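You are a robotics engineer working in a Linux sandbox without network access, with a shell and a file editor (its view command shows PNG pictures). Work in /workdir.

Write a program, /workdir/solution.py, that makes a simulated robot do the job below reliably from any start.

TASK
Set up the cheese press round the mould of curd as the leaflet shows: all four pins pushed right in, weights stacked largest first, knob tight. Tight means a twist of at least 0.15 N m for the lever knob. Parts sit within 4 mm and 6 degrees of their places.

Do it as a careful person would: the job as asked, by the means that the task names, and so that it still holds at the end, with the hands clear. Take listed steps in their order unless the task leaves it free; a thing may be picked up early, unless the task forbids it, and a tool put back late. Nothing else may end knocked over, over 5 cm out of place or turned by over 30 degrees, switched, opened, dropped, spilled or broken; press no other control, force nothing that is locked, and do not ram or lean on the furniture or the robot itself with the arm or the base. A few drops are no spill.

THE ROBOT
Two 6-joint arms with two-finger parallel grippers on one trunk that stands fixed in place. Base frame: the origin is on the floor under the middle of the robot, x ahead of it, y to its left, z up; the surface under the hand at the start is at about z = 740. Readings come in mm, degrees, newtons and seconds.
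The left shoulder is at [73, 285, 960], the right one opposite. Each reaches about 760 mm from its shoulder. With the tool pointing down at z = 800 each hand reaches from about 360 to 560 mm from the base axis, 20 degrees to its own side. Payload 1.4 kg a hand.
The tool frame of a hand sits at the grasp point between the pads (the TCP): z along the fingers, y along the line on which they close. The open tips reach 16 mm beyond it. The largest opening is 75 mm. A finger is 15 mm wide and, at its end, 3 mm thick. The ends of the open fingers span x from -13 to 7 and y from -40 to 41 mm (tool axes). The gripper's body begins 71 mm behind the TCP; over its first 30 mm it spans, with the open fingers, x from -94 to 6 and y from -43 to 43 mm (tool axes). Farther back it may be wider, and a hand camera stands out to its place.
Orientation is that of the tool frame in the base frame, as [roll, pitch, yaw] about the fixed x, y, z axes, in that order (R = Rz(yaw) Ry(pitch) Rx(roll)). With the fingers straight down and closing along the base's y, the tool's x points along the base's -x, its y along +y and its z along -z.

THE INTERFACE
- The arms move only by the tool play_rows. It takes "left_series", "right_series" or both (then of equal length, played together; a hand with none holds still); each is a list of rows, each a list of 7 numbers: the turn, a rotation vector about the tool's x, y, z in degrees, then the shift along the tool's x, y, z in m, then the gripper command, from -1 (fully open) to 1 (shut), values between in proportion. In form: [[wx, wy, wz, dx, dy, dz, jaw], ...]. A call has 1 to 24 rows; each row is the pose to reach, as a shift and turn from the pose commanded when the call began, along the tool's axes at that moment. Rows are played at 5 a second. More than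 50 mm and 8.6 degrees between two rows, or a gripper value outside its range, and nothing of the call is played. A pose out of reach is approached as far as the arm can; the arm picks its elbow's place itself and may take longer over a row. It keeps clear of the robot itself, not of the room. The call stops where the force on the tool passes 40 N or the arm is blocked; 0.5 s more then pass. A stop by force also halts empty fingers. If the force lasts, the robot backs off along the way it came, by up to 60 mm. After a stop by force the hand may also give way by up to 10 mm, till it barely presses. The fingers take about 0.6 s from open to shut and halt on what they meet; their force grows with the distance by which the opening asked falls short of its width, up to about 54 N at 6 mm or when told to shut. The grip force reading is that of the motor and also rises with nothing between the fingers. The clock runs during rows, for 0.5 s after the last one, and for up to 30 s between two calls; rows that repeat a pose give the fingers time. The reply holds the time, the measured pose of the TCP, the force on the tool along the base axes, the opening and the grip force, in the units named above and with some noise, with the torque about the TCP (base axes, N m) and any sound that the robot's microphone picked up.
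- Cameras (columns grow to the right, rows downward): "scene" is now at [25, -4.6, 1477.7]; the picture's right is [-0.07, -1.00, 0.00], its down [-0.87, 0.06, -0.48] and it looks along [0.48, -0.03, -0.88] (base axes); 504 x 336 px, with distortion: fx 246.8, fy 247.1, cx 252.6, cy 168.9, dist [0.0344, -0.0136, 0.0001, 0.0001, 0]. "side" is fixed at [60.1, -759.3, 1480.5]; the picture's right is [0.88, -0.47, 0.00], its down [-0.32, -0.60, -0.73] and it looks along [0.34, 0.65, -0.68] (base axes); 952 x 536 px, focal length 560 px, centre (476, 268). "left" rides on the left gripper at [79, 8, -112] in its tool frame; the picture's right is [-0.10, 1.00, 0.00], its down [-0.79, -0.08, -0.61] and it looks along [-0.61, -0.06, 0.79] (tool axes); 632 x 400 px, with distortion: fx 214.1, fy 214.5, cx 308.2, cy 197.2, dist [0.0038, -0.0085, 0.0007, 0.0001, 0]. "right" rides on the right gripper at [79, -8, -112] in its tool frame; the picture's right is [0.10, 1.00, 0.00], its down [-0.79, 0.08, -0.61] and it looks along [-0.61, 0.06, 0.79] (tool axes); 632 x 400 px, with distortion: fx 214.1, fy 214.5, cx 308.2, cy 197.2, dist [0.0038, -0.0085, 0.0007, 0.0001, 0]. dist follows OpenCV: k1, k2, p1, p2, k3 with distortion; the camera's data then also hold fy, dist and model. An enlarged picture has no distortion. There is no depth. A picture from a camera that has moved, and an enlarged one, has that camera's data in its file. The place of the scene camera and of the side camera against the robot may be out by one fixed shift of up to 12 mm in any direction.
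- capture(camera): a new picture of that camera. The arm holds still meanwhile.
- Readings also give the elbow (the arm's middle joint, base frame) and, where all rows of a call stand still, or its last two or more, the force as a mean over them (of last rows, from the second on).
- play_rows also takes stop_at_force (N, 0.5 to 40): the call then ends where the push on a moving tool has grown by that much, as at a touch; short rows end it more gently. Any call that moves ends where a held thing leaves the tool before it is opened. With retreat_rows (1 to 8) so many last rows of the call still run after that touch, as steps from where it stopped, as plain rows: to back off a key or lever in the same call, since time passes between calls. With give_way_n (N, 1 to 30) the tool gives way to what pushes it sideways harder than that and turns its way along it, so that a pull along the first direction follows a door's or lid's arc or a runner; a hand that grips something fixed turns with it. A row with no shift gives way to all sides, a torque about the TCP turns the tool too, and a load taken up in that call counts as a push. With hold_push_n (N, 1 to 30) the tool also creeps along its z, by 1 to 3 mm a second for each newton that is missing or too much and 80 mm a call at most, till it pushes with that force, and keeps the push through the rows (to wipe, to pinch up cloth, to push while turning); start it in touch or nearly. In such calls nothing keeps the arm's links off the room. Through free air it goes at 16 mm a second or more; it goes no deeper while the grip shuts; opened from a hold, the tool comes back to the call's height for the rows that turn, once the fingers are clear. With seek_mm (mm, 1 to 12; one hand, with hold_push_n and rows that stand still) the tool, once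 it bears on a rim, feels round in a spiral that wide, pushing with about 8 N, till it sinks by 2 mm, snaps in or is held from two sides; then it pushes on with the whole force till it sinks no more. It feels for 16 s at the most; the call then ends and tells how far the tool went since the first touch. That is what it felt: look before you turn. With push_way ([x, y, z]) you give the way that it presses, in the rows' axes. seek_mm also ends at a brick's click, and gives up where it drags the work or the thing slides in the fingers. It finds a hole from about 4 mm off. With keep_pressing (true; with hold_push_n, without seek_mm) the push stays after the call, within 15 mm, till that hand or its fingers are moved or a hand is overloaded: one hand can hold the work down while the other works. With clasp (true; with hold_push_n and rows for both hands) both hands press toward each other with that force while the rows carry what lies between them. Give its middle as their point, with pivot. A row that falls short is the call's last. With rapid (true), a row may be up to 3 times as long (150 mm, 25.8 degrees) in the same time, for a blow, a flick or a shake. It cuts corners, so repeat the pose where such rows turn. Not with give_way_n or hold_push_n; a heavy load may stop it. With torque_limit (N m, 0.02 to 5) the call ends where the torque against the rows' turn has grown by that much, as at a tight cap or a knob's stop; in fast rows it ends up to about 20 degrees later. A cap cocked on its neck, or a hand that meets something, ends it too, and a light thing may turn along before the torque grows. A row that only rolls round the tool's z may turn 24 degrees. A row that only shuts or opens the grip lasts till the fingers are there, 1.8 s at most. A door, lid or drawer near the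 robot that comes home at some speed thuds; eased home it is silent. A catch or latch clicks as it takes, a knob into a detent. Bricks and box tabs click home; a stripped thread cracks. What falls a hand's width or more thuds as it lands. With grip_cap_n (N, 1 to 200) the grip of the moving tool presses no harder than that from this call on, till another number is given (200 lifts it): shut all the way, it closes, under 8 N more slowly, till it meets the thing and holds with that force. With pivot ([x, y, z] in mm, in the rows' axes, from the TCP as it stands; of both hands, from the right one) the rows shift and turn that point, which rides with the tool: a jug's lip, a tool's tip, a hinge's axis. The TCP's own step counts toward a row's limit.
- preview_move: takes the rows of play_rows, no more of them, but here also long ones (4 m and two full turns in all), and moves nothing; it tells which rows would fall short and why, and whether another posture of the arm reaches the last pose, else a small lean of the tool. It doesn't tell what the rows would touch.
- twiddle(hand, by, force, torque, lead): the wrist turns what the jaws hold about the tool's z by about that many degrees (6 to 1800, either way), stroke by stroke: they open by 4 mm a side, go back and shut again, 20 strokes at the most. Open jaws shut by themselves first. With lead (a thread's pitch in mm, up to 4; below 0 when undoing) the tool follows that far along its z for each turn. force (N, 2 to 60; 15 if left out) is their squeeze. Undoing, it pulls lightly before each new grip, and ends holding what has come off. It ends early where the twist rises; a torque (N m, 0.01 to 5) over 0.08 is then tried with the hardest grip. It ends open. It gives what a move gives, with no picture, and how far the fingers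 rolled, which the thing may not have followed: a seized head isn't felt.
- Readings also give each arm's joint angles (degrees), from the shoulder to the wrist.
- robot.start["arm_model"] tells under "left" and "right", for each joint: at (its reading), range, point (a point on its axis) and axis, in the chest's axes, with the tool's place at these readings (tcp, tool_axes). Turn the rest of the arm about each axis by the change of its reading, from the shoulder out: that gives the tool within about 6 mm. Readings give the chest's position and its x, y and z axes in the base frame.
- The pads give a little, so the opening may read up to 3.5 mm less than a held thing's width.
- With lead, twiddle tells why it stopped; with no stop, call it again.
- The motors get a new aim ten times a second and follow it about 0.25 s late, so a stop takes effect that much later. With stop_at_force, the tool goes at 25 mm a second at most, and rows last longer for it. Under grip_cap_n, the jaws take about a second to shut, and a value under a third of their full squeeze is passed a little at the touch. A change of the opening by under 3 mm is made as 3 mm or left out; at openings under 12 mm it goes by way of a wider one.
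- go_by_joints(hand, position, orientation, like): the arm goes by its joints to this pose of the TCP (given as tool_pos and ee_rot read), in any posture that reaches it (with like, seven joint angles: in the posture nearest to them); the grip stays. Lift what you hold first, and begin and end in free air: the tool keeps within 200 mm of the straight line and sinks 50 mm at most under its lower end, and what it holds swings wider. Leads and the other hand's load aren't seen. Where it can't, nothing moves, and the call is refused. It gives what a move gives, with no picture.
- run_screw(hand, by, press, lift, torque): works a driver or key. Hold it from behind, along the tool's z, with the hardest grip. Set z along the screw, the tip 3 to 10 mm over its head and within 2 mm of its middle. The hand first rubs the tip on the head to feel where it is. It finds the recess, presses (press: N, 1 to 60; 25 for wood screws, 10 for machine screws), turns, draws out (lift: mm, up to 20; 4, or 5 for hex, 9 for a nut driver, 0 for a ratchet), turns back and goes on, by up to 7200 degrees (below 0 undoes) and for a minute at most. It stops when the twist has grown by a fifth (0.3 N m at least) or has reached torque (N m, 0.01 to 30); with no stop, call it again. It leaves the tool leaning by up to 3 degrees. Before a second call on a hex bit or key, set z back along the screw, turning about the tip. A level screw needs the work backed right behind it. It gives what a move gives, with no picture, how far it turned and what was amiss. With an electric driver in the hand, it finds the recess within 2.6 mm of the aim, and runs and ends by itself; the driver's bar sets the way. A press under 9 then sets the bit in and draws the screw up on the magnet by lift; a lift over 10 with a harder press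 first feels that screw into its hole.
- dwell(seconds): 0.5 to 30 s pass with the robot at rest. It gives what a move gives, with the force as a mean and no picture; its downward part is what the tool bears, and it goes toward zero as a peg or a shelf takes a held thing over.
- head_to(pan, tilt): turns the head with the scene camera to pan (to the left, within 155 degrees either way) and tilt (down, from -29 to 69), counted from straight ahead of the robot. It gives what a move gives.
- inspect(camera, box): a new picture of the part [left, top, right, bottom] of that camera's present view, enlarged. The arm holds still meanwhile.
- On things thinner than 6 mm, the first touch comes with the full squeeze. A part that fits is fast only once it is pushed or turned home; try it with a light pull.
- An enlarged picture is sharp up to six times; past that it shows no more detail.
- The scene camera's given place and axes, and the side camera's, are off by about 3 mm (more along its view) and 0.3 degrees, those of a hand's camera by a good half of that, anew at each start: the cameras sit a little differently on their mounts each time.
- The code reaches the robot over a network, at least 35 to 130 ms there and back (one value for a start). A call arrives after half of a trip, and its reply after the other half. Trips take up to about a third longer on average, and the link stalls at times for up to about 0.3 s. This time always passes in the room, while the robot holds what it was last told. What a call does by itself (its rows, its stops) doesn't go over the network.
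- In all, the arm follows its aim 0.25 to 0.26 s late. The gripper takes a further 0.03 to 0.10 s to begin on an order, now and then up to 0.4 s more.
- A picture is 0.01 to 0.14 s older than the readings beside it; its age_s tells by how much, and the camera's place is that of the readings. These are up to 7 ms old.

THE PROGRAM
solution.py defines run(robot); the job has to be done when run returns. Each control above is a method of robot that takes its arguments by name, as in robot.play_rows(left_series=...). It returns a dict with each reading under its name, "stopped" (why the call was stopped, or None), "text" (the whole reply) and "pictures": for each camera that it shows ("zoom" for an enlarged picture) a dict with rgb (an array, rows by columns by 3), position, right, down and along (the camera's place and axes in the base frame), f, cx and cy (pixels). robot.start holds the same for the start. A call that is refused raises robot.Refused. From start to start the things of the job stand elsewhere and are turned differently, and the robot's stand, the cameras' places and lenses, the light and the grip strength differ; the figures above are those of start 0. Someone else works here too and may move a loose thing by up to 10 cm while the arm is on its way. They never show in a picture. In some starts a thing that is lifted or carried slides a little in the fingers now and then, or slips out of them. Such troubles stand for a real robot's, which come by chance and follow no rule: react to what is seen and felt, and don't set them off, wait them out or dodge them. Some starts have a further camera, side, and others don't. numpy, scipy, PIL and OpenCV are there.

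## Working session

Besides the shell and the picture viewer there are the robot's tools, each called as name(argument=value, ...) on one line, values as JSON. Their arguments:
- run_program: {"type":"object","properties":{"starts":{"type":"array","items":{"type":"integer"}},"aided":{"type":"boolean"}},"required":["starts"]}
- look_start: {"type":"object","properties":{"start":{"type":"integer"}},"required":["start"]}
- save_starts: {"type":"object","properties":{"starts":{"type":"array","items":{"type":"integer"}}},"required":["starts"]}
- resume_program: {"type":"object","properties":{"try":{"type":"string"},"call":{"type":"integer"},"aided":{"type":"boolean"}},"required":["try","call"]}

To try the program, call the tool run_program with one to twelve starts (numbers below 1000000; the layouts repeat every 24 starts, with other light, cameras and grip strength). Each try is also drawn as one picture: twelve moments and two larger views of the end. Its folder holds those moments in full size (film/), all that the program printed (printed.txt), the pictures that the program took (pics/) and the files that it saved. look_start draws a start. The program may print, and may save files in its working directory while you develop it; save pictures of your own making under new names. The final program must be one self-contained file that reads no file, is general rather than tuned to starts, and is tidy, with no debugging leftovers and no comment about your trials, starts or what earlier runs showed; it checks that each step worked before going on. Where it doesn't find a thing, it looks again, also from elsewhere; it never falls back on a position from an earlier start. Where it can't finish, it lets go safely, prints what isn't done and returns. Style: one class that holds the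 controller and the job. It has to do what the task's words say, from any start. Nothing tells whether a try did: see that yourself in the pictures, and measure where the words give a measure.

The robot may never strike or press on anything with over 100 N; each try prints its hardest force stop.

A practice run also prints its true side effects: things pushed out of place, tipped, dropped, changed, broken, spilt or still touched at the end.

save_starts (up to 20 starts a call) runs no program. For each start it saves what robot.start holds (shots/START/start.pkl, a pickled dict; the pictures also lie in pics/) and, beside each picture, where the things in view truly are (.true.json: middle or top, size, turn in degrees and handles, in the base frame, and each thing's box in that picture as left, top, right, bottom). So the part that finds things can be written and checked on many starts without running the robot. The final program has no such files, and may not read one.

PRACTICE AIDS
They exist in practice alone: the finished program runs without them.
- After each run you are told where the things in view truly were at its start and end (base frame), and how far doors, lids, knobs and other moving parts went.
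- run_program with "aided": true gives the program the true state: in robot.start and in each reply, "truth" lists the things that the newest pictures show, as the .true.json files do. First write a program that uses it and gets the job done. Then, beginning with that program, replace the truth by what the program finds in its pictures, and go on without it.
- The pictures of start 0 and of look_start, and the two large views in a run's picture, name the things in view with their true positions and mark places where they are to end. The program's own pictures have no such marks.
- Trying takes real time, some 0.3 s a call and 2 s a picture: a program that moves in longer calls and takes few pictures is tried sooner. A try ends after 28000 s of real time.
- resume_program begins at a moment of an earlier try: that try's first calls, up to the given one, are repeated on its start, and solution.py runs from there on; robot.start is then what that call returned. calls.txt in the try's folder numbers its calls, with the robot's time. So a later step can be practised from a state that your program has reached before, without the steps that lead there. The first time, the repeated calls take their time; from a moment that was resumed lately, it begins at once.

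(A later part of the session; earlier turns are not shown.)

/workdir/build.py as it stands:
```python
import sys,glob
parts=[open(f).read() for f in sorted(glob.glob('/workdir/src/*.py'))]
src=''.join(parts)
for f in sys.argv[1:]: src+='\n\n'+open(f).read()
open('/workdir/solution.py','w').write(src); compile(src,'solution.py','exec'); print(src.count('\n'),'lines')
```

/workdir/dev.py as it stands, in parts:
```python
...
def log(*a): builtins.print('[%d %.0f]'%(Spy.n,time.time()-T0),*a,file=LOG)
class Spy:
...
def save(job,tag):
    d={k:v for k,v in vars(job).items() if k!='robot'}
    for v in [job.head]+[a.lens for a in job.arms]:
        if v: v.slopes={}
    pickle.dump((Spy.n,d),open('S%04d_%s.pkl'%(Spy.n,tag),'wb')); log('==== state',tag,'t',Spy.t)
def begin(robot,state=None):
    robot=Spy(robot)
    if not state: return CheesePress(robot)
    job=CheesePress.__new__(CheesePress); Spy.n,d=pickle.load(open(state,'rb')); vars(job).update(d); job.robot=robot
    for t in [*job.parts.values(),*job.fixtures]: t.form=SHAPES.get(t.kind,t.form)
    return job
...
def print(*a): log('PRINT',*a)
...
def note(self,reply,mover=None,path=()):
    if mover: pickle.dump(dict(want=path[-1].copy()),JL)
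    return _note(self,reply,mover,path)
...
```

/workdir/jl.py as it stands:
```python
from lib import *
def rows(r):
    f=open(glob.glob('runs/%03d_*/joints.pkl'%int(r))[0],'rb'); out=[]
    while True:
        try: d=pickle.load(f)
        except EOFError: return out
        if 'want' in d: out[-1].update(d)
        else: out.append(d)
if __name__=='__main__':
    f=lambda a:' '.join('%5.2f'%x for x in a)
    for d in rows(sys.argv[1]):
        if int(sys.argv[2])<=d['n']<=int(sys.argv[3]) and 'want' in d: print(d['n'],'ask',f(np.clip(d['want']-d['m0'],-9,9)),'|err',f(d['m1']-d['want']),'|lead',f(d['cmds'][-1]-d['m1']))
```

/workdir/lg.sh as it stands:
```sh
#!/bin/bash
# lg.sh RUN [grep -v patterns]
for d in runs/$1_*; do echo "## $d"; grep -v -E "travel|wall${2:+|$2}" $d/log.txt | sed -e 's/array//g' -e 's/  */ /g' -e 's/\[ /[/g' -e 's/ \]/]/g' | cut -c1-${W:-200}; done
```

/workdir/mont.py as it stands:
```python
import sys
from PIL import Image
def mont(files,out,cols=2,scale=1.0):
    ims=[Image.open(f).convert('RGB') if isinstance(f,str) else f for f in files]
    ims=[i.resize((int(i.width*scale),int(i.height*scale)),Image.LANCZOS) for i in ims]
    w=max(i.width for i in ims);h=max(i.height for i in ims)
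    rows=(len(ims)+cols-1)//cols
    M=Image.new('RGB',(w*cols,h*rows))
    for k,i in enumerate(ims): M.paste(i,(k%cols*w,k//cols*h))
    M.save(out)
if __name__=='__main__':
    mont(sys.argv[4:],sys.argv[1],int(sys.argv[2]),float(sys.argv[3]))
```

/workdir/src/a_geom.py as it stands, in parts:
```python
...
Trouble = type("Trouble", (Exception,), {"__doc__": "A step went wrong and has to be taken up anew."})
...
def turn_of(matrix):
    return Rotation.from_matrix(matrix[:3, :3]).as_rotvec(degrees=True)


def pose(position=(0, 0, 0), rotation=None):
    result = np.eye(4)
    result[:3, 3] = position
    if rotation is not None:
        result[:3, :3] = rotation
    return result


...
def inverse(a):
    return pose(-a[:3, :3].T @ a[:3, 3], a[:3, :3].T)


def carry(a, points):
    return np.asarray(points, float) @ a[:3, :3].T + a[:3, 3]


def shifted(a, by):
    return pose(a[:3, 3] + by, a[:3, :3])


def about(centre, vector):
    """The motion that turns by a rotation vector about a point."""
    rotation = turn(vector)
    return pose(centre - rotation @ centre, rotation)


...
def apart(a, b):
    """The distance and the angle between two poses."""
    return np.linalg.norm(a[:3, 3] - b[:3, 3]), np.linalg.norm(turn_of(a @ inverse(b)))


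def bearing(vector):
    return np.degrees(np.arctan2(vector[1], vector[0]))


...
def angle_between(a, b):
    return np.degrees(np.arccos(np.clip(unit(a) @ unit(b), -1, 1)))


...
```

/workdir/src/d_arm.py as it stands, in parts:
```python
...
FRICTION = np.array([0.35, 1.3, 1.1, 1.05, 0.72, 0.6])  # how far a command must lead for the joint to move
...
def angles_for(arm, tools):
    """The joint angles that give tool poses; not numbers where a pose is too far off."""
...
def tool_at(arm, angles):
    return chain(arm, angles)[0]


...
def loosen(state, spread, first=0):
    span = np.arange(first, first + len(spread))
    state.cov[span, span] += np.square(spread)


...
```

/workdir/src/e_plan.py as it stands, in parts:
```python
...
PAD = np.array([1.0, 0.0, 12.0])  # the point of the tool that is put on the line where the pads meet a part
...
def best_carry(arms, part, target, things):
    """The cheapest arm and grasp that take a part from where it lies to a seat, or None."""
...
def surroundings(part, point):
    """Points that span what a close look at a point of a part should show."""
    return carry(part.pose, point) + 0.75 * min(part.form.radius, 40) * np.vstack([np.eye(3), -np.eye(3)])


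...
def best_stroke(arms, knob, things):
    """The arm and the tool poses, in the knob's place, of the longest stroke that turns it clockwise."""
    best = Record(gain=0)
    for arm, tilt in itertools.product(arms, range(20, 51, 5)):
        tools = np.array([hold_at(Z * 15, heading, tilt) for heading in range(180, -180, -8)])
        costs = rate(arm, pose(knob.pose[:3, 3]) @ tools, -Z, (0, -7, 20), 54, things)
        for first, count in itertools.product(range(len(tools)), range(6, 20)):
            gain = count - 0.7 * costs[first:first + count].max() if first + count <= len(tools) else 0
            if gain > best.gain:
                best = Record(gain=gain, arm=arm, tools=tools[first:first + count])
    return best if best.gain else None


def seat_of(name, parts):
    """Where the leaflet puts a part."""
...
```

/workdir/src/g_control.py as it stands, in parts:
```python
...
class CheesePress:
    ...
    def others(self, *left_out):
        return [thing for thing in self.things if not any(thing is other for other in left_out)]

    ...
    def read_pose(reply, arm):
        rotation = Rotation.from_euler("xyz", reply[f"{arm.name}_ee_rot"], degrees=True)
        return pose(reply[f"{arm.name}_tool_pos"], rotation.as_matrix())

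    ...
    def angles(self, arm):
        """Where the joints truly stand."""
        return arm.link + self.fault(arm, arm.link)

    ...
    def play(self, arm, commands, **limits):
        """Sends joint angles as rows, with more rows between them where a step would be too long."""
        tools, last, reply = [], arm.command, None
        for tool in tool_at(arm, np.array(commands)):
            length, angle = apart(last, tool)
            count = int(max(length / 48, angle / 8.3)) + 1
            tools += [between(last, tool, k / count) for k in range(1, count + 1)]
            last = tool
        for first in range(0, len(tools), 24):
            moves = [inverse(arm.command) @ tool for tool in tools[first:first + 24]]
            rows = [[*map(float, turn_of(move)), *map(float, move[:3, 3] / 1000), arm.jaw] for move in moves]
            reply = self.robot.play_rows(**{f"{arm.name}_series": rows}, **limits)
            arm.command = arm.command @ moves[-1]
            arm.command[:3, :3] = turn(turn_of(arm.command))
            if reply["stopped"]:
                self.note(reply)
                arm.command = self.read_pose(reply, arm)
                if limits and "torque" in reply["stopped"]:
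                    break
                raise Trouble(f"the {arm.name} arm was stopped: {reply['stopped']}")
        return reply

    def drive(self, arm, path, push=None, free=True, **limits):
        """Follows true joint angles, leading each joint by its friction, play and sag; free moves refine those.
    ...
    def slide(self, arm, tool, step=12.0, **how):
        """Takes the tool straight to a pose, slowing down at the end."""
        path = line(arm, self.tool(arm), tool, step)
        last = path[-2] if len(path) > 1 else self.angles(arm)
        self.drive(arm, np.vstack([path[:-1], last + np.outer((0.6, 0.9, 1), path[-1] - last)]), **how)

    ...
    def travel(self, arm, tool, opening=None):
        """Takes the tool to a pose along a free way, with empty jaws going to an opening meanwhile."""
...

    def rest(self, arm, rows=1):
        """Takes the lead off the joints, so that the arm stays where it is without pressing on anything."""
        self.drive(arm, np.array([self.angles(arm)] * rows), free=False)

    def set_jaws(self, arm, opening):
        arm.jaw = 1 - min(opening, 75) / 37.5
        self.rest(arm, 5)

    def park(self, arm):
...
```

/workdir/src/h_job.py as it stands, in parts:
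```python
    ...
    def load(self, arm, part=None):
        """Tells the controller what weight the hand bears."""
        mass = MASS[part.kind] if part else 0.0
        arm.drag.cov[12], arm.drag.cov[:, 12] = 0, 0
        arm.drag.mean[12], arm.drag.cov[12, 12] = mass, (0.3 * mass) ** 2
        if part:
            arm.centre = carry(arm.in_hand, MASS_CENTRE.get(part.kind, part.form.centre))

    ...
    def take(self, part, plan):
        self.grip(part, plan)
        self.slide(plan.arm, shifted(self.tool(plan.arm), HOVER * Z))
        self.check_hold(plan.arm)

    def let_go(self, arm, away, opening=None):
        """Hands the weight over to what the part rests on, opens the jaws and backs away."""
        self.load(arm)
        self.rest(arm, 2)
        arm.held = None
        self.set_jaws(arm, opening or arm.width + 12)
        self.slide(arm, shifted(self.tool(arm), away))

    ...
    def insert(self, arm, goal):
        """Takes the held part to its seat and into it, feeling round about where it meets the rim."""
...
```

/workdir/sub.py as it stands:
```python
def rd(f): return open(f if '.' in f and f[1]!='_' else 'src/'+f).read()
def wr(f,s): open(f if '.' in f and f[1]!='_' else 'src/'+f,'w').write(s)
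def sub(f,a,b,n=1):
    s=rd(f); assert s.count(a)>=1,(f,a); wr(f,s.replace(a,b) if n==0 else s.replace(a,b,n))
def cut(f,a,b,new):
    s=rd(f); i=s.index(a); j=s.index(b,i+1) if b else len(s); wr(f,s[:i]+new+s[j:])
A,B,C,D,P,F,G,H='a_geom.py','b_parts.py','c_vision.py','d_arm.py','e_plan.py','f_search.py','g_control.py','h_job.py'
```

```bash
cd /workdir && cat > t24.py <<'E'
from jl import *
for d in rows(32):
    if 440<=d['n']<=446:
        print(d['n'],'t',d['t'],'m0',d['m0'].round(),'m1',d['m1'].round(),'F',d['F'],d['M'])
        print(d['cmds'].round().astype(int).tolist())
E
OMP_NUM_THREADS=1 python t24.py; grep -n "travel" runs/032*/log.txt; ls runs/032*/ | head -40; grep -n -E "^44[0-9]" runs/032*/calls.txt
```

```text
441 t 844.7 m0 [ 26.  28.  48.  86. -22.  43.] m1 [ 25.  30.  39.  93. -22.  43.] F [-8.5, -4.4, -6.4] [0.04, -0.09, 0.01]
[[25, 30, 44, 89, -22, 43], [25, 31, 41, 91, -22, 43], [25, 31, 39, 93, -22, 43], [25, 32, 38, 94, -22, 43], [25, 32, 37, 94, -22, 43], [25, 32, 37, 94, -22, 43]]
442 t 847.5 m0 [ 25.  30.  39.  93. -22.  43.] m1 [ 17.  26.  38. 101.   9.  -7.] F [1.2, 1.2, 3.5] [-0.05, -0.03, -0.06]
[[25, 28, 40, 94, -20, 41], [24, 27, 37, 96, -17, 36], [23, 26, 37, 99, -13, 30], [22, 25, 36, 101, -9, 22], [21, 25, 36, 103, -2, 12], [18, 28, 36, 103, 5, 0], [16, 29, 36, 103, 12, -11], [14, 29, 36, 104, 19, -23], [11, 29, 35, 104, 26, -35], [10, 30, 35, 102, 32, -44], [9, 31, 35, 101, 37, -52], [8, 33, 34, 99, 41, -59], [8, 34, 37, 98, 45, -65], [7, 34, 40, 96, 49, -71], [7, 31, 41, 95, 50, -73], [7, 31, 41, 95, 50, -73]]
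446 t 850.5 m0 [ 17.  26.  38. 101.   9.  -7.] m1 [ 17.  26.  40. 101.   9.  -8.] F [3.5, 1.4, 3.7] [-0.07, 0.06, -0.09]
[[16, 24, 42, 97, 12, -11], [15, 23, 44, 94, 14, -15], [15, 22, 46, 92, 16, -18], [14, 21, 48, 90, 18, -21], [14, 21, 50, 88, 21, -25], [13, 21, 52, 86, 23, -28], [13, 20, 53, 85, 26, -32], [12, 23, 54, 84, 28, -35], [11, 24, 55, 83, 31, -39], [11, 24, 55, 82, 33, -43], [10, 25, 55, 81, 36, -46], [9, 25, 55, 81, 38, -50], [9, 26, 53, 84, 41, -54], [8, 28, 52, 85, 43, -59], [8, 29, 51, 86, 46, -63], [7, 31, 50, 87, 48, -68], [7, 32, 49, 88, 49, -71], [7, 32, 48, 89, 50, -72], [7, 33, 48, 89, 50, -73], [7, 33, 48, 89, 50, -73]]
2:[416 10] travel right [ 367. -450.  827.] miss [ 1.2 -1.3  3.5] m 0.00
7:[426 72] travel right [ 461. -139. 1058.] miss [-2.9  0.3 -2.8] m 0.03
19:[442 209] travel right [ 463. -149. 1048.] miss [ 51.7  15.1 -18.2] m 0.00
L0417.jpg
L0417.pkl
L0419.jpg
L0419.pkl
L0425.jpg
L0425.pkl
L0427.jpg
L0427.pkl
L0430.jpg
L0430.pkl
L0440.jpg
L0440.pkl
L0444.jpg
L0444.pkl
L0453.jpg
L0453.pkl
L0462.jpg
L0462.pkl
L0465.jpg
L0465.pkl
L0470.jpg
L0470.pkl
L0495.jpg
L0495.pkl
calls.txt
film
film.png
joints.pkl
log.txt
pics
printed.txt
solution.py
440:440 842.1 s inspect
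441:441 844.7 s play_rows
442:442 847.5 s play_rows
443:443 847.5 s capture
444:444 847.6 s inspect
445:445 849.4 s play_rows
446:446 850.5 s play_rows
447:447 851.8 s play_rows
448:448 858.4 s play_rows
449:449 859.6 s play_rows
```

```bash
cd /workdir && cat > d7.py <<'E'
def run(robot):
    job=begin(robot)
    arm=job.arms[1]
    def send(qs,tag):
        moves=[inverse(arm.command)@t for t in tool_at(arm,np.array(qs,float))]
        rows=[[*map(float,turn_of(m)),*map(float,m[:3,3]/1000),-1] for m in moves]
        r=job.robot.play_rows(right_series=rows); arm.command=arm.command@moves[-1]
        log(tag,r['stopped'],angles_for(arm,job.read_pose(r,arm)),[k for k in r if 'left' not in k and 'right' not in k],[l for l in r['text'].split('\n') if not l.startswith(('left_','right_','chest','head'))])
        return r
    q=arm.motor.copy(); log(q,arm.limits.T)
    goal=q.copy(); goal[3]=115
    send(np.linspace(q,goal,10)[1:].tolist()+np.linspace(goal,q,10)[1:].tolist(),'beyond pitch')
    send([q,q],'hold')
    r=job.robot.play_rows(right_series=[[0,0,0,0,0,0,-1]]*3); log(angles_for(arm,job.read_pose(r,arm)))
    try: log(job.robot.preview_move(right_series=[[0,0,0,0,0,-0.3,-1],[0,0,0,0,0,-0.6,-1]])['text'])
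    except Exception as e: log(repr(e))
E
python build.py dev.py d7.py
```

```text
1825 lines
```

run_program(starts=[0])

```text
start 0: the program ran to its end; ended at 4 s after 4 calls; force stops 0; side effects: none; picture: runs/033_start0/film.png
truly, at the start (base frame, mm): press frame middle [471.0, -17.0, 850.0], turned -89.0 degrees; whey pan middle [515.0, 291.0, 750.0], turned -121.0 degrees; cheese mould middle [308.0, 165.0, 775.0], turned 63.0 degrees; follower disc middle [348.0, 341.0, 761.0], turned 83.0 degrees; guide bar middle [337.0, -82.0, 749.0], turned -93.0 degrees; plunger rod middle [274.0, 372.0, 777.0], turned -44.0 degrees; press lever middle [236.0, -82.0, 781.0], turned -100.0 degrees; steel pin middle [281.0, -327.0, 749.0], turned -88.0 degrees; steel pin middle [283.0, -369.0, 749.0], turned -88.0 degrees; steel pin middle [285.0, -410.0, 749.0], turned -88.0 degrees; steel pin middle [286.0, -452.0, 749.0], turned -88.0 degrees; black weight middle [399.0, -308.0, 746.0], turned -76.0 degrees; red weight middle [552.0, -390.0, 746.0], turned -73.0 degrees; green weight middle [561.0, -304.0, 746.0], turned -122.0 degrees; yellow weight middle [394.0, -385.0, 746.0], turned -98.0 degrees; lever knob middle [381.0, -446.0, 754.0], turned -92.0 degrees
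truly, at the end (base frame, mm): press frame middle [471.0, -17.0, 850.0], turned -89.0 degrees; whey pan middle [515.0, 291.0, 750.0], turned -121.0 degrees; cheese mould middle [308.0, 165.0, 775.0], turned 63.0 degrees; follower disc middle [348.0, 341.0, 761.0], turned 83.0 degrees; guide bar middle [337.0, -82.0, 749.0], turned -93.0 degrees; plunger rod middle [274.0, 372.0, 777.0], turned -44.0 degrees; press lever middle [236.0, -82.0, 781.0], turned -100.0 degrees; steel pin middle [281.0, -327.0, 749.0], turned -88.0 degrees; steel pin middle [283.0, -369.0, 749.0], turned -88.0 degrees; steel pin middle [285.0, -410.0, 749.0], turned -88.0 degrees; steel pin middle [286.0, -452.0, 749.0], turned -88.0 degrees; black weight middle [399.0, -308.0, 746.0], turned -76.0 degrees; red weight middle [552.0, -390.0, 746.0], turned -73.0 degrees; green weight middle [561.0, -304.0, 746.0], turned -122.0 degrees; yellow weight middle [394.0, -385.0, 746.0], turned -98.0 degrees; lever knob middle [381.0, -446.0, 754.0], turned -92.0 degrees
```

```bash
cd /workdir && W=900 ./lg.sh 033
```

```text
## runs/033_start0
[0 0] [7.3 1.2 89.5 88.9 0.7 7.1] [[-120. -88. 12. -74.2 -88. -118.]
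 [120. 118. 161.2 101.8 88. 118.]]
[1 5] beyond pitch None [7.2 1.3 89.5 100.5 0.7 7.] ['stopped', 'text', 'time_s', 'chest position', 'chest axes', 'head pan, tilt', 'pictures'] ['time_s: 2.0', 'right hand out of reach, approached as far as the arm can: row 5 (row 5: joint 4 at its end (1 is at the shoulder); short by 8.0 mm and 2.0 degrees)', "right joints allow a turn about the tool's z of: [30.0, -40.0]"]
[2 6] hold None [7.3 1.3 89.5 100.9 0.7 7.] ['stopped', 'text', 'time_s', 'chest position', 'chest axes', 'head pan, tilt', 'pictures'] ['time_s: 2.9', "right joints allow a turn about the tool's z of: [30.0, -40.0]"]
[3 9] [7.3 1.3 89.5 100.9 0.7 7.]
[4 10] right hand would fall short: row 1, 2 (row 1: joint 4 at its end (1 is at the shoulder); short by 300.0 mm and 0.0 degrees; no clear posture reaches the last pose from here)
```

```bash
cd /workdir && cat > e.py <<'E'
from sub import *
sub(G,'''        tools, last, reply = [], arm.command, None
        for tool in tool_at(arm, np.array(commands)):''','''        tools, last, reply = [], arm.command, None
        for tool in tool_at(arm, np.clip(commands, arm.limits[:, 0] + 0.8, arm.limits[:, 1] - 0.8)):''')
sub(G,'''                if limits and "torque" in reply["stopped"]:
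                    break
                raise Trouble(f"the {arm.name} arm was stopped: {reply['stopped']}")
        return reply
''','''                if "torque_limit" in limits and "torque" in reply["stopped"]:
                    break
                raise Trouble(f"the {arm.name} arm was stopped: {reply['stopped']}")
            if "out of reach" in reply["text"]:
                self.pin_down(arm, reply)
                raise Trouble(f"the {arm.name} arm fell short")
        return reply

    def pin_down(self, arm, reply):
        """Makes the pose that an arm has got to its commanded one, after a call that ended at an unknown row."""
        arm.command = self.read_pose(reply, arm)
        try:
            reply = self.robot.go_by_joints(hand=arm.name, position=reply[f"{arm.name}_tool_pos"],
                                            orientation=reply[f"{arm.name}_ee_rot"], like=reply[f"{arm.name}_joint angles"])
        except self.robot.Refused:
            loosen(arm.drag, FRICTION)
        self.note(reply)
''')
sub(G,'''    def rest(self, arm, rows=1):
        """Takes the lead off the joints, so that the arm stays where it is without pressing on anything."""
        self.drive(arm, np.array([self.angles(arm)] * rows), free=False)

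    def set_jaws(self, arm, opening):
        arm.jaw = 1 - min(opening, 75) / 37.5
        self.rest(arm, 5)
''','''    def rest(self, arm, rows=1, **limits):
        """Takes the lead off the joints, so that the arm stays where it is without pressing on anything."""
        self.drive(arm, np.array([self.angles(arm)] * rows), free=False, **limits)

    def set_jaws(self, arm, opening, **limits):
        arm.jaw = 1 - min(opening, 75) / 37.5
        self.rest(arm, 5, **limits)
''')
sub(P,"itertools.product(arms, range(20, 51, 5))","itertools.product(arms, range(20, 41, 5))")
sub(P,"gain = count - 0.7 * costs","gain = count - 1.5 * costs")
E
python e.py && cat > d6.py <<'E'
def kt(): return [(t['centre'],t['yaw'],t['tilt']) for t in Spy.truth if 'knob' in t['name']]
def run(robot):
    job=begin(robot,'/workdir/runs/030_start0/S0415_knob.pkl')
    try:
        part,target=job.parts['knob'],seat_of('knob',job.parts)
        for k in range(3):
            try: plan=best_carry(job.arms,part,target,job.others(part)); arm=plan.arm; job.take(part,plan); break
            except Trouble as t: log(t)
        job.insert(arm,plan.goal)
        def go(tools,tag,**k):
            t0=job.tool(arm); r=job.drive(arm,angles_for(arm,tools),**k); t1=job.tool(arm)
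            log(tag,'got %.0f lag %.1f'%(turn_of(t1@inverse(t0))[2],turn_of(t1@inverse(tools[-1]))[2]),'off',carry(t1,PAD)-carry(tools[-1],PAD),'M',r[arm.name+'_moment'],'op',arm.opening,'grip',r[arm.name+'_gripper_force'],r['stopped'])
            return r
        c=part.pose[:3,3].copy(); t0=job.tool(arm)
        go(np.array([about(c,-Z*a)@t0 for a in range(5,41,5)]),'first',free=False,push=(-2*Z,PAD))
        job.load(arm); job.rest(arm,2); arm.held=None; job.set_jaws(arm,54)
        s=best_stroke([arm],part,job.others(part)); log(len(s.tools),bearing(s.tools[0][:3,2]),angle_between(s.tools[0][:3,2],-Z))
        def look():
            job.look(arm,part,[surroundings(part,(0,0,10))],seated=True); log(kt())
        look()
        job.slide(arm,shifted(job.tool(arm),25*Z)); job.travel(arm,pose(part.pose[:3,3]+25*Z)@s.tools[0]); look()
        job.slide(arm,pose(part.pose[:3,3])@s.tools[0]); stops=0
        for stroke in range(30):
            job.set_jaws(arm,0,grip_cap_n=20); op=arm.opening
            r=go(pose(part.pose[:3,3])@s.tools,'turn %d op %.1f'%(stroke,op),free=False,torque_limit=0.25)
            job.set_jaws(arm,54)
            k=np.argmin([apart(t,pose(-part.pose[:3,3])@job.tool(arm))[1] for t in s.tools])
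            if r['stopped']: stops+=1; save(job,'stop'); look()
            job.drive(arm,angles_for(arm,pose(part.pose[:3,3])@s.tools[k::-1]))
            if stroke%3==0 or r['stopped']: look(); job.slide(arm,pose(part.pose[:3,3])@s.tools[0])
            if stops==2: break
        save(job,'tight')
        job.set_jaws(arm,0,grip_cap_n=20); look(); t0=job.tool(arm); c=part.pose[:3,3].copy()
        for a in range(4,29,4):
            go(np.array([about(c,-Z*b)@t0 for b in (a-2,a)]),'step %d'%a,free=False); job.robot.capture(camera=arm.name); log(kt())
        job.let_go(arm,40*Z,54); look()
    except Exception: log(traceback.format_exc())
E
python build.py dev.py d6.py
```

```text
1859 lines
```

resume_program(try="030_start0", call=415, aided=true)

```text
start 0: the program ran to its end; ended at 1142 s after 163 calls; force stops 0; side effects: none; picture: runs/034_start0/film.png
truly, at the start (base frame, mm): press frame middle [471.0, -17.0, 850.0], turned -89.0 degrees; whey pan middle [515.0, 291.0, 750.0], turned -121.0 degrees; cheese mould middle [308.0, 165.0, 775.0], turned 63.0 degrees; follower disc middle [348.0, 341.0, 761.0], turned 83.0 degrees; guide bar middle [337.0, -82.0, 749.0], turned -93.0 degrees; plunger rod middle [274.0, 372.0, 777.0], turned -44.0 degrees; press lever middle [236.0, -82.0, 781.0], turned -100.0 degrees; steel pin middle [281.0, -327.0, 749.0], turned -88.0 degrees; steel pin middle [283.0, -369.0, 749.0], turned -88.0 degrees; steel pin middle [285.0, -410.0, 749.0], turned -88.0 degrees; steel pin middle [286.0, -452.0, 749.0], turned -88.0 degrees; black weight middle [399.0, -308.0, 746.0], turned -76.0 degrees; red weight middle [552.0, -390.0, 746.0], turned -73.0 degrees; green weight middle [561.0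, -304.0, 746.0], turned -122.0 degrees; yellow weight middle [394.0, -385.0, 746.0], turned -98.0 degrees; lever knob middle [381.0, -446.0, 754.0], turned -92.0 degrees
truly, at the end (base frame, mm): press frame middle [471.0, -17.0, 850.0], turned -89.0 degrees; whey pan middle [470.0, 14.0, 780.0], turned -151.0 degrees; cheese mould middle [470.0, 14.0, 809.0], turned 48.0 degrees; follower disc middle [471.0, 15.0, 835.0], turned 144.0 degrees; guide bar middle [471.0, 14.0, 884.0], turned -89.0 degrees; plunger rod middle [471.0, 14.0, 883.0], turned -163.0 degrees; press lever middle [470.0, 4.0, 961.0], turned -89.0 degrees; steel pin middle [477.0, -72.0, 946.0], turned -89.0 degrees; steel pin middle [473.0, 98.0, 930.0], turned -89.0 degrees; steel pin middle [466.0, -71.0, 897.0], turned -89.0 degrees; steel pin middle [464.0, 98.0, 897.0], turned -89.0 degrees; black weight middle [472.0, -136.0, 944.0], turned -1.0 degrees; red weight middle [472.0, -137.0, 956.0], turned -58.0 degrees; green weight middle [472.0, -138.0, 968.0], turned -120.0 degrees; yellow weight middle [472.0, -138.0, 980.0], turned -112.0 degrees; lever knob middle [472.0, -137.0, 1000.0], turned -163.0 degrees
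```

```bash
cd /workdir; W=170 ./lg.sh 034 "gate|look|_force|_moment|_opening|joint ang|elbow|ee_rot|tool_pos"
```

```text
## runs/034_start0
[421 29] gripped knob right opening 29.4 width 30.5 cost 1.2 tilt 30 q [-30. 28. 109. 30. 26. -57.]
[430 82] plunged depth 7.0 short -0.9 lat [0.9 0.1] F [8.2 2.7 3.] rot [0. 0.5 0.]
[431 91] fed short -1.5 lat [0.2 0.5] F [7.4 2.9 5.2] rot [0.1 -0.2 0.]
[432 109] first got -40 lag 0.4 off [2.2 0.4 -0.5] M [0.27, 0.05, 0.1] op 29.4 grip 53.6 None
[434 124] 15 76.0 40.00000000013657
[436 127] [([473.0, -138.0, 1007.0], -144.0, 1)]
[440 149] [([473.0, -138.0, 1007.0], -144.0, 1)]
[443 205] turn 0 op 32.9 got -112 lag -0.2 off [2.4 -1.5 -4.1] M [0.09, -0.05, 0.1] op 32.9 grip 16.3 None
[447 224] [([472.0, -138.0, 1007.0], 103.0, 1)]
[450 277] turn 1 op 33.1 got -112 lag 0.7 off [2.2 0.9 -1.9] M [0.07, -0.04, 0.09] op 32.9 grip 16.3 None
[454 342] turn 2 op 32.7 got -111 lag 0.8 off [0.2 0.9 1.2] M [0.09, 0.02, 0.11] op 32.9 grip 16.9 None
[458 407] turn 3 op 32.7 got -112 lag 0.8 off [0.6 0.9 0.7] M [0.06, 0.01, 0.09] op 32.2 grip 16.1 None
[462 428] [([472.0, -138.0, 1005.0], 129.0, 1)]
[465 482] turn 4 op 31.5 got -113 lag -0.6 off [4.5 -6.6 2.1] M [0.03, 0.04, 0.06] op 30.4 grip 16.5 None
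[469 545] turn 5 op 31.1 got -113 lag -0.4 off [2.2 -4.5 0.8] M [0.1, -0.01, 0.09] op 30.6 grip 16.3 None
[473 600] turn 6 op 31.7 got -113 lag -0.3 off [2. -4.5 1.2] M [0.05, 0.01, 0.08] op 31.5 grip 16.8 None
[477 618] [([472.0, -138.0, 1004.0], 153.0, 1)]
[480 675] turn 7 op 32.9 got -112 lag 0.3 off [2.3 0.6 0.1] M [-0.01, 0.0, 0.13] op 32.4 grip 16.4 None
[484 731] turn 8 op 32.9 got -111 lag 1.2 off [0.1 2. 1.3] M [0.01, -0.04, 0.09] op 32.9 grip 16.7 None
[488 795] turn 9 op 32.9 got -112 lag 0.6 off [0. 1.7 0.8] M [0.15, 0.03, 0.09] op 32.9 grip 15.9 None
[492 815] [([472.0, -138.0, 1003.0], 178.0, 1)]
[495 863] turn 10 op 32.9 got -113 lag -0.6 off [4.4 -4. -0.8] M [0.09, 0.01, 0.11] op 32.4 grip 16.5 None
[499 923] turn 11 op 31.7 got -112 lag -0.1 off [1.3 -1.4 1.6] M [0.22, 0.0, 0.07] op 31.5 grip 15.9 None
[503 989] turn 12 op 30.6 got -113 lag -0.4 off [1.9 -2. 0.7] M [0.1, -0.02, 0.1] op 30.1 grip 16.1 None
[507 1009] [([472.0, -138.0, 1002.0], -158.0, 1)]
[510 1067] turn 13 op 31.3 got -113 lag -0.6 off [3.1 -2.9 -0.7] M [0.08, 0.04, 0.12] op 30.6 grip 15.9 None
[514 1145] turn 14 op 31.5 got -112 lag 0.1 off [1.3 -1.7 0.9] M [0.05, 0.02, 0.1] op 31.5 grip 15.3 None
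[518 1209] turn 15 op 32.9 got -112 lag 0.4 off [1.5 -1.5 0.7] M [-0.03, 0.01, 0.11] op 32.7 grip 16.2 None
[522 1230] [([472.0, -138.0, 1001.0], -137.0, 1)]
[525 1284] turn 16 op 33.1 got -113 lag 0.1 off [2.4 -1. -0.4] M [0.02, 0.0, 0.07] op 32.9 grip 16.5 None
[529 1356] turn 17 op 33.1 got -112 lag 0.1 off [1. -0. 1.3] M [0.08, -0.04, 0.14] op 32.9 grip 16.6 None
[533 1425] turn 18 op 32.9 got -112 lag 0.4 off [1. 0.3 1.7] M [0.01, 0.02, 0.17] op 32.4 grip 16.6 None
[537 1442] [([472.0, -137.0, 1000.0], -113.0, 1)]
[540 1475] STOPPED time_s: 1107.6
right_m
[540 1475] turn 19 op 31.7 got -50 lag 61.8 off [2. -2.1 -2.1] M [0.04, -0.01, -0.25] op 30.4 grip 17.5 stopped in row 8 (right hand): the torque grew by the amount asked
[541 1481] ==== state stop t 1109.4
[543 1486] [([472.0, -137.0, 1000.0], -152.0, 1)]
[546 1497] [([472.0, -137.0, 1000.0], -152.0, 1)]
[549 1514] STOPPED time_s: 1118.0
right_
[549 1514] turn 20 op 31.5 got -5 lag 110.4 off [1.4 -0.5 0.6] M [-0.03, 0.07, -0.23] op 31.7 grip 18.1 stopped in row 3 (right hand): the torque grew by the amount asked
[550 1520] ==== state stop t 1119.8
[552 1524] [([472.0, -137.0, 1000.0], -155.0, 1)]
[555 1532] [([472.0, -137.0, 1000.0], -155.0, 1)]
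[556 1537] ==== state tight t 1124.3
[559 1546] [([471.0, -137.0, 1000.0], -155.0, 1)]
[560 1558] step 4 got -2 lag 1.7 off [0.1 0.5 -0.1] M [0.08, 0.16, 0.52] op 31.3 grip 18.2 None
[561 1560] [([471.0, -137.0, 1000.0], -155.0, 1)]
[562 1567] step 8 got -4 lag 2.1 off [-0.2 -0. -0.5] M [-0.02, 0.15, 0.57] op 31.5 grip 18.9 None
[563 1569] [([471.0, -137.0, 1000.0], -157.0, 1)]
[564 1576] step 12 got -4 lag 2.0 off [-0.2 0.3 -0.5] M [-0.04, 0.18, 0.62] op 31.5 grip 19.2 None
[565 1578] [([471.0, -137.0, 1000.0], -160.0, 1)]
[566 1586] step 16 got -4 lag 1.9 off [0.2 0.4 -0.5] M [0.03, 0.14, 0.57] op 32.2 grip 22.8 None
[567 1588] [([471.0, -137.0, 1000.0], -161.0, 1)]
[568 1598] step 20 got -4 lag 1.7 off [0.8 1. -0.8] M [-0.06, 0.14, 0.53] op 32.4 grip 22.3 None
[569 1600] [([471.0, -137.0, 1000.0], -162.0, 1)]
[570 1607] step 24 got -3 lag 2.3 off [0.8 1.5 -0.6] M [0.02, 0.19, 0.66] op 32.7 grip 22.1 None
[571 1609] [([470.0, -137.0, 1000.0], -162.0, 1)]
[572 1617] step 28 got -4 lag 2.1 off [1.2 1.9 -0.3] M [-0.02, 0.2, 0.58] op 32.7 grip 22.7 None
[573 1619] [([470.0, -137.0, 1000.0], -163.0, 1)]
[578 1641] [([472.0, -137.0, 1000.0], -163.0, 1)]
```

```bash
cd /workdir; ls runs | tail -4; grep -n "pin_down" src/*.py; free -m; grep -E "look" runs/034*/log.txt | sed -e 's/array//g' -e 's/  */ /g' | tail -12 | cut -c1-220
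```

```text
031_start0
032_start0
033_start0
034_start0
src/g_control.py:95:                self.pin_down(arm, reply)
src/g_control.py:99:    def pin_down(self, arm, reply):
               total        used        free      shared  buff/cache   available
Mem:            3984         250        3817          13          80        3734
Swap:              0           0           0
[462 428] look r hand [-1.7 -2. 1.6] [-0.6 -0.1 -0.1] focus [ 1.2 3.4 -2.8] [ 0.5 -3. -0.8] TRUE [(([121. , -1.1, 265. ]), 1)] est [117.6 0.3 265. ] fram:351/0.62 knob:341/0.27
[477 618] look r hand [-1.8 -1.9 1.7] [-0.6 -0. -0.1] focus [-1.3 -3.8 0.7] [-0.7 3. -3.7] TRUE [(([121. , -1.1, 264. ]), 1)] est [121.2 -0.3 265.8] fram:286/0.62 knob:345/0.49
[492 815] look r hand [-1.4 -1.5 1.5] [-0.6 -0.1 -0.1] focus [ 0.4 2.2 -2.3] [-0.2 -1.7 0.7] TRUE [(([121. , -1.1, 263. ]), 1)] est [119. -0.4 263.5] fram:357/0.57 knob:342/0.27
[507 1009] look r hand [-1.3 -1.5 1.6] [-0.6 -0. -0.1] focus [-0. -0.2 -1. ] [ 0.4 0.6 -3.3] TRUE [(([121. , -1.1, 262. ]), 1)] est [119.2 -0.2 262.5] fram:335/0.61 knob:341/0.32
[522 1230] look r hand [-1.2 -1.8 1.6] [-0.6 0. -0.2] focus [-0.3 -1. -0.5] [0.3 1.4 5.4] TRUE [(([121. , -1.1, 261. ]), 1)] est [120.4 -0.2 261.9] fram:347/0.61 knob:343/0.45
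[537 1442] look r hand [-1.2 -1.8 1. ] [-0.4 -0. -0.2] focus [ 0.8 2.7 -2.3] [ 0.1 -1.7 -1.5] TRUE [(([120. , -1.1, 260. ]), 1)] est [117.7 0.1 259.7] fram:340/0.58 knob:304/0.25
[543 1486] look r hand [-1.1 -0.3 -0.2] [-0.5 -0. 0.2] focus [-1.9 -3.5 2.4] [-1.2 1. -4.1] TRUE [(([120. , -1.1, 260. ]), 1)] est [120.8 -1.5 262. ] fram:495/0.60 knob:313/0.49
[546 1497] look r hand [-1.1 -1.5 1. ] [-0.4 -0. -0.1] focus [ 1.5 1. -1. ] [ 0.9 0.6 -3.9] TRUE [(([120. , -1.1, 260. ]), 1)] est [120.1 0.2 261. ] fram:318/0.59 knob:324/0.58
[552 1524] look r hand [-1. 0.8 0.2] [-0.2 0.1 0.2] focus [-0.1 -0.2 0. ] [ 0.1 0.1 -3.5] TRUE [(([120. , -1.1, 260. ]), 1)] est [120.3 0. 261. ] fram:335/0.63 knob:326/0.62
[555 1532] look r hand [ 0.3 -1.4 0.6] [-0.1 -0.1 -0.1] focus [0.3 0.4 0. ] [-0.1 0.2 -0.3] TRUE [(([120. , -1.1, 260. ]), 1)] est [119.9 0.3 261. ] fram:296/0.62 knob:322/0.67
[559 1546] look r hand [-0.1 0.2 1.7] [-0.1 -0.1 0.1] focus [-1.3 -0.9 0.4] [-1.6 -0. 0.5] TRUE [(([120. , -2.1, 260. ]), 1)] est [120.3 -0.9 261.4] fram:174/0.69 knob:290/0.63
[578 1641] look r hand [-0.5 -0.7 -0.4] [-0.4 -0.2 0.2] focus [ 1.5 1.7 -1.2] [ 1.5 -0.5 -7.5] TRUE [(([120. , -1.1, 260. ]), 1)] est [119. 0.4 260.2] fram:367/0.56 knob:351/0.56
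```

View /workdir/runs/034_start0/film.png

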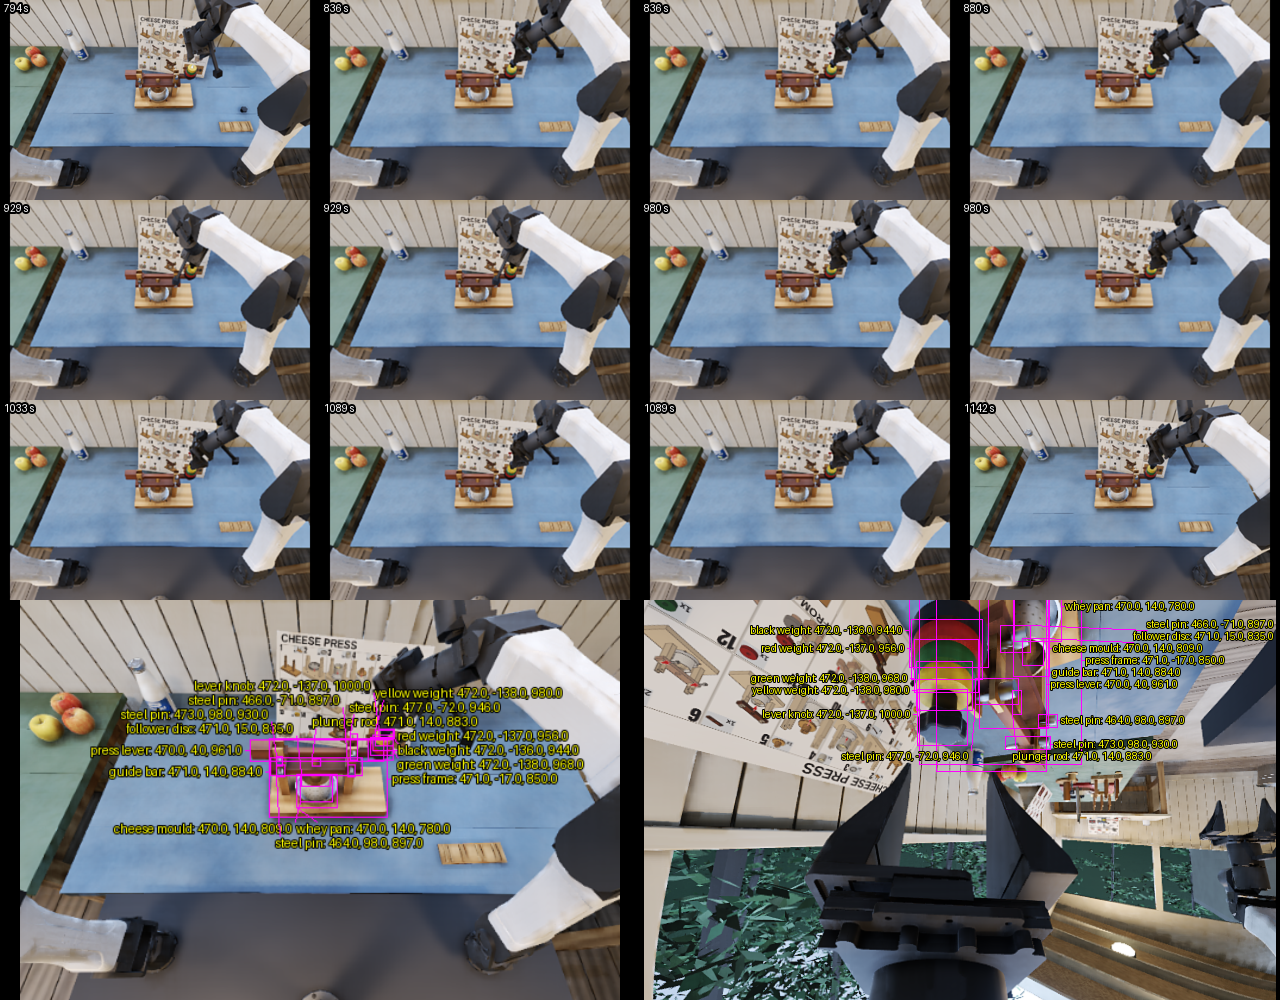

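```bash
cd /workdir && python - <<'E'
import json,glob
f=sorted(glob.glob('shots/0/pics/*scene*.true.json')+glob.glob('shots/0/*scene*.true.json'))
print(f)
d=json.load(open(f[0]))
d=d if isinstance(d,list) else d.get('things',d)
for t in d:
    if 'pin' in t['name'] or 'frame' in t['name']: print({k:v for k,v in t.items() if k!='box'})
print([t['name'] for t in d])
E
ls start0/pics
```

```text
['shots/0/pics/000_scene.true.json']
{'name': 'press frame', 'centre': [471.0, -17.0, 850.0], 'size': [320.0, 150.0, 220.0], 'yaw': -89.0, 'tilt': 0, 'foot_top_z': [740.0, 960.0]}
{'name': 'steel pin', 'centre': [281.0, -327.0, 749.0], 'size': [16.0, 16.0, 70.0], 'yaw': -88.0, 'tilt': 90, 'foot_top_z': [740.0, 758.0]}
{'name': 'steel pin', 'centre': [283.0, -369.0, 749.0], 'size': [16.0, 16.0, 70.0], 'yaw': -88.0, 'tilt': 90, 'foot_top_z': [740.0, 758.0]}
{'name': 'steel pin', 'centre': [285.0, -410.0, 749.0], 'size': [16.0, 16.0, 70.0], 'yaw': -88.0, 'tilt': 90, 'foot_top_z': [740.0, 758.0]}
{'name': 'steel pin', 'centre': [286.0, -452.0, 749.0], 'size': [16.0, 16.0, 70.0], 'yaw': -88.0, 'tilt': 90, 'foot_top_z': [740.0, 758.0]}
['press frame', 'whey pan', 'cheese mould', 'follower disc', 'guide bar', 'plunger rod', 'press lever', 'steel pin', 'steel pin', 'steel pin', 'steel pin', 'black weight', 'red weight', 'green weight', 'yellow weight', 'lever knob']
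000_left.json
000_left.png
000_right.json
000_right.png
000_scene.json
000_scene.png
000_side.json
000_side.png
```

```bash
cd /workdir && ls pics v | head -40; cat lib.py | head -40
```

```text
pics:

v:
a.png
b.png
import glob,pickle,sys,os,json
for _f in ('a_geom','b_parts','c_vision','d_arm','e_plan','f_search'): exec(open('/workdir/src/%s.py'%_f).read())
from PIL import Image
from mont import mont
np.set_printoptions(precision=2,suppress=True,linewidth=200)
def draw(view,things,screens=(),k=2,crop=None,gap=2.5):
    im=cv2.resize(np.clip(view.rgb,0,255).astype(np.uint8),None,fx=k,fy=k,interpolation=cv2.INTER_CUBIC)
    e=visible_edges(view,things,screens,gap=gap)
    for p,c in zip(e.pixel,e.contrast):
        q=np.round((p+.5)*k-.5).astype(int); im[q[1]:q[1]+1+(k>2),q[0]:q[0]+1+(k>2)]=(0,255,0) if c.any() else (255,0,255)
    if crop is not None: im=im[int(crop[1]*k):int(crop[3]*k),int(crop[0]*k):int(crop[2]*k)]
    return Image.fromarray(im)
NAMES={'press frame':'frame','whey pan':'pan','cheese mould':'mould','follower disc':'follower','guide bar':'bar','plunger rod':'plunger','press lever':'lever','steel pin':'pin','black weight':'black','red weight':'red','green weight':'green','yellow weight':'yellow','lever knob':'knob'}
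def truth(s):
    T={}
    for f in sorted(glob.glob(f'/workdir/shots/{s%24}/pics/*.true.json')):
        for t in json.load(open(f))['things']: T[(t['name'],tuple(t['centre']))]=t
    return list(T.values())
def true_things(T):
    out=[]
    for t in T:
        n=NAMES[t['name']];c=np.array(t['centre'])
        out.append(Record(name=n,kind=n,form=SHAPES[n],pose=upright(c,t['yaw']+90) if n=='pin' else upright([c[0],c[1],740],t['yaw'])))
    pins=[t for t in out if t.name=='pin']
    if len(pins)==4: out.append(Record(name='rack',kind='rack',form=SHAPES['rack'],pose=pose(np.mean([p.pose[:3,3] for p in pins],0)*[1,1,0]+Z*740,pins[0].pose[:3,:3])))
    return out
def read_pose(r,h): return pose(r[h+'_tool_pos'],Rotation.from_euler('xyz',r[h+'_ee_rot'],degrees=True).as_matrix())
def wire(im,view,thing,k=1,col=(0,255,0)):
    im=np.array(im)
    for pc in thing.form.pieces:
        px=(project(view,carry(thing.pose,pc.corners))[0]+.5)*k-.5
        cv2.polylines(im,[(cv2.convexHull(px.astype(np.float32))*16).astype(np.int32)],True,col,1,cv2.LINE_AA,4)
    return Image.fromarray(im)
def ray(v,px):
    f=(np.array(px,float)-v.middle)/v.focal
    g=f.copy()
    for _ in range(5):
        s=g@g; g=f/(1+v.bend[0]*s+v.bend[1]*s*s)
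    return unit(v.pose[:3,:3]@np.r_[g,1])
def onplane(v,px,z=740):
```

View /workdir/start0/pics/000_scene.png

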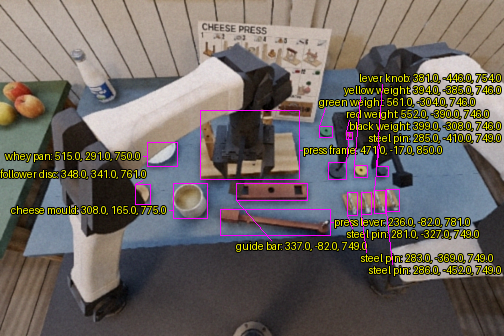

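```bash
cd /workdir && python - <<'E'
import json,pickle
d=json.load(open('shots/0/pics/000_scene.true.json')); print(list(d)); print({k:v for k,v in d.items() if k!='things'})
x=pickle.load(open('leaf.pkl','rb')); print(type(x), getattr(x,'shape',None), list(x)[:5] if isinstance(x,(dict,list)) and not hasattr(x,'shape') and isinstance(x,dict) else '')
E
ls runs/030_start0/*.jpg | tail -3; ls runs/00[1-4]*/pics | head -20
```

```text
['time_s', 'things']
{'time_s': 0.0}
<class 'dict'> None [0, 1, 2, 3, 4]
runs/030_start0/L0404.jpg
runs/030_start0/L0407.jpg
runs/030_start0/L0415.jpg
runs/003_start0/pics:
000_left.json
000_left.png
000_right.json
000_right.png
000_scene.json
000_scene.png
000_side.json
000_side.png
004_scene.json
004_scene.png
005_zoom.json
005_zoom.png
006_zoom.json
006_zoom.png
007_zoom.json
007_zoom.png
008_zoom.json
008_zoom.png
009_zoom.json
```

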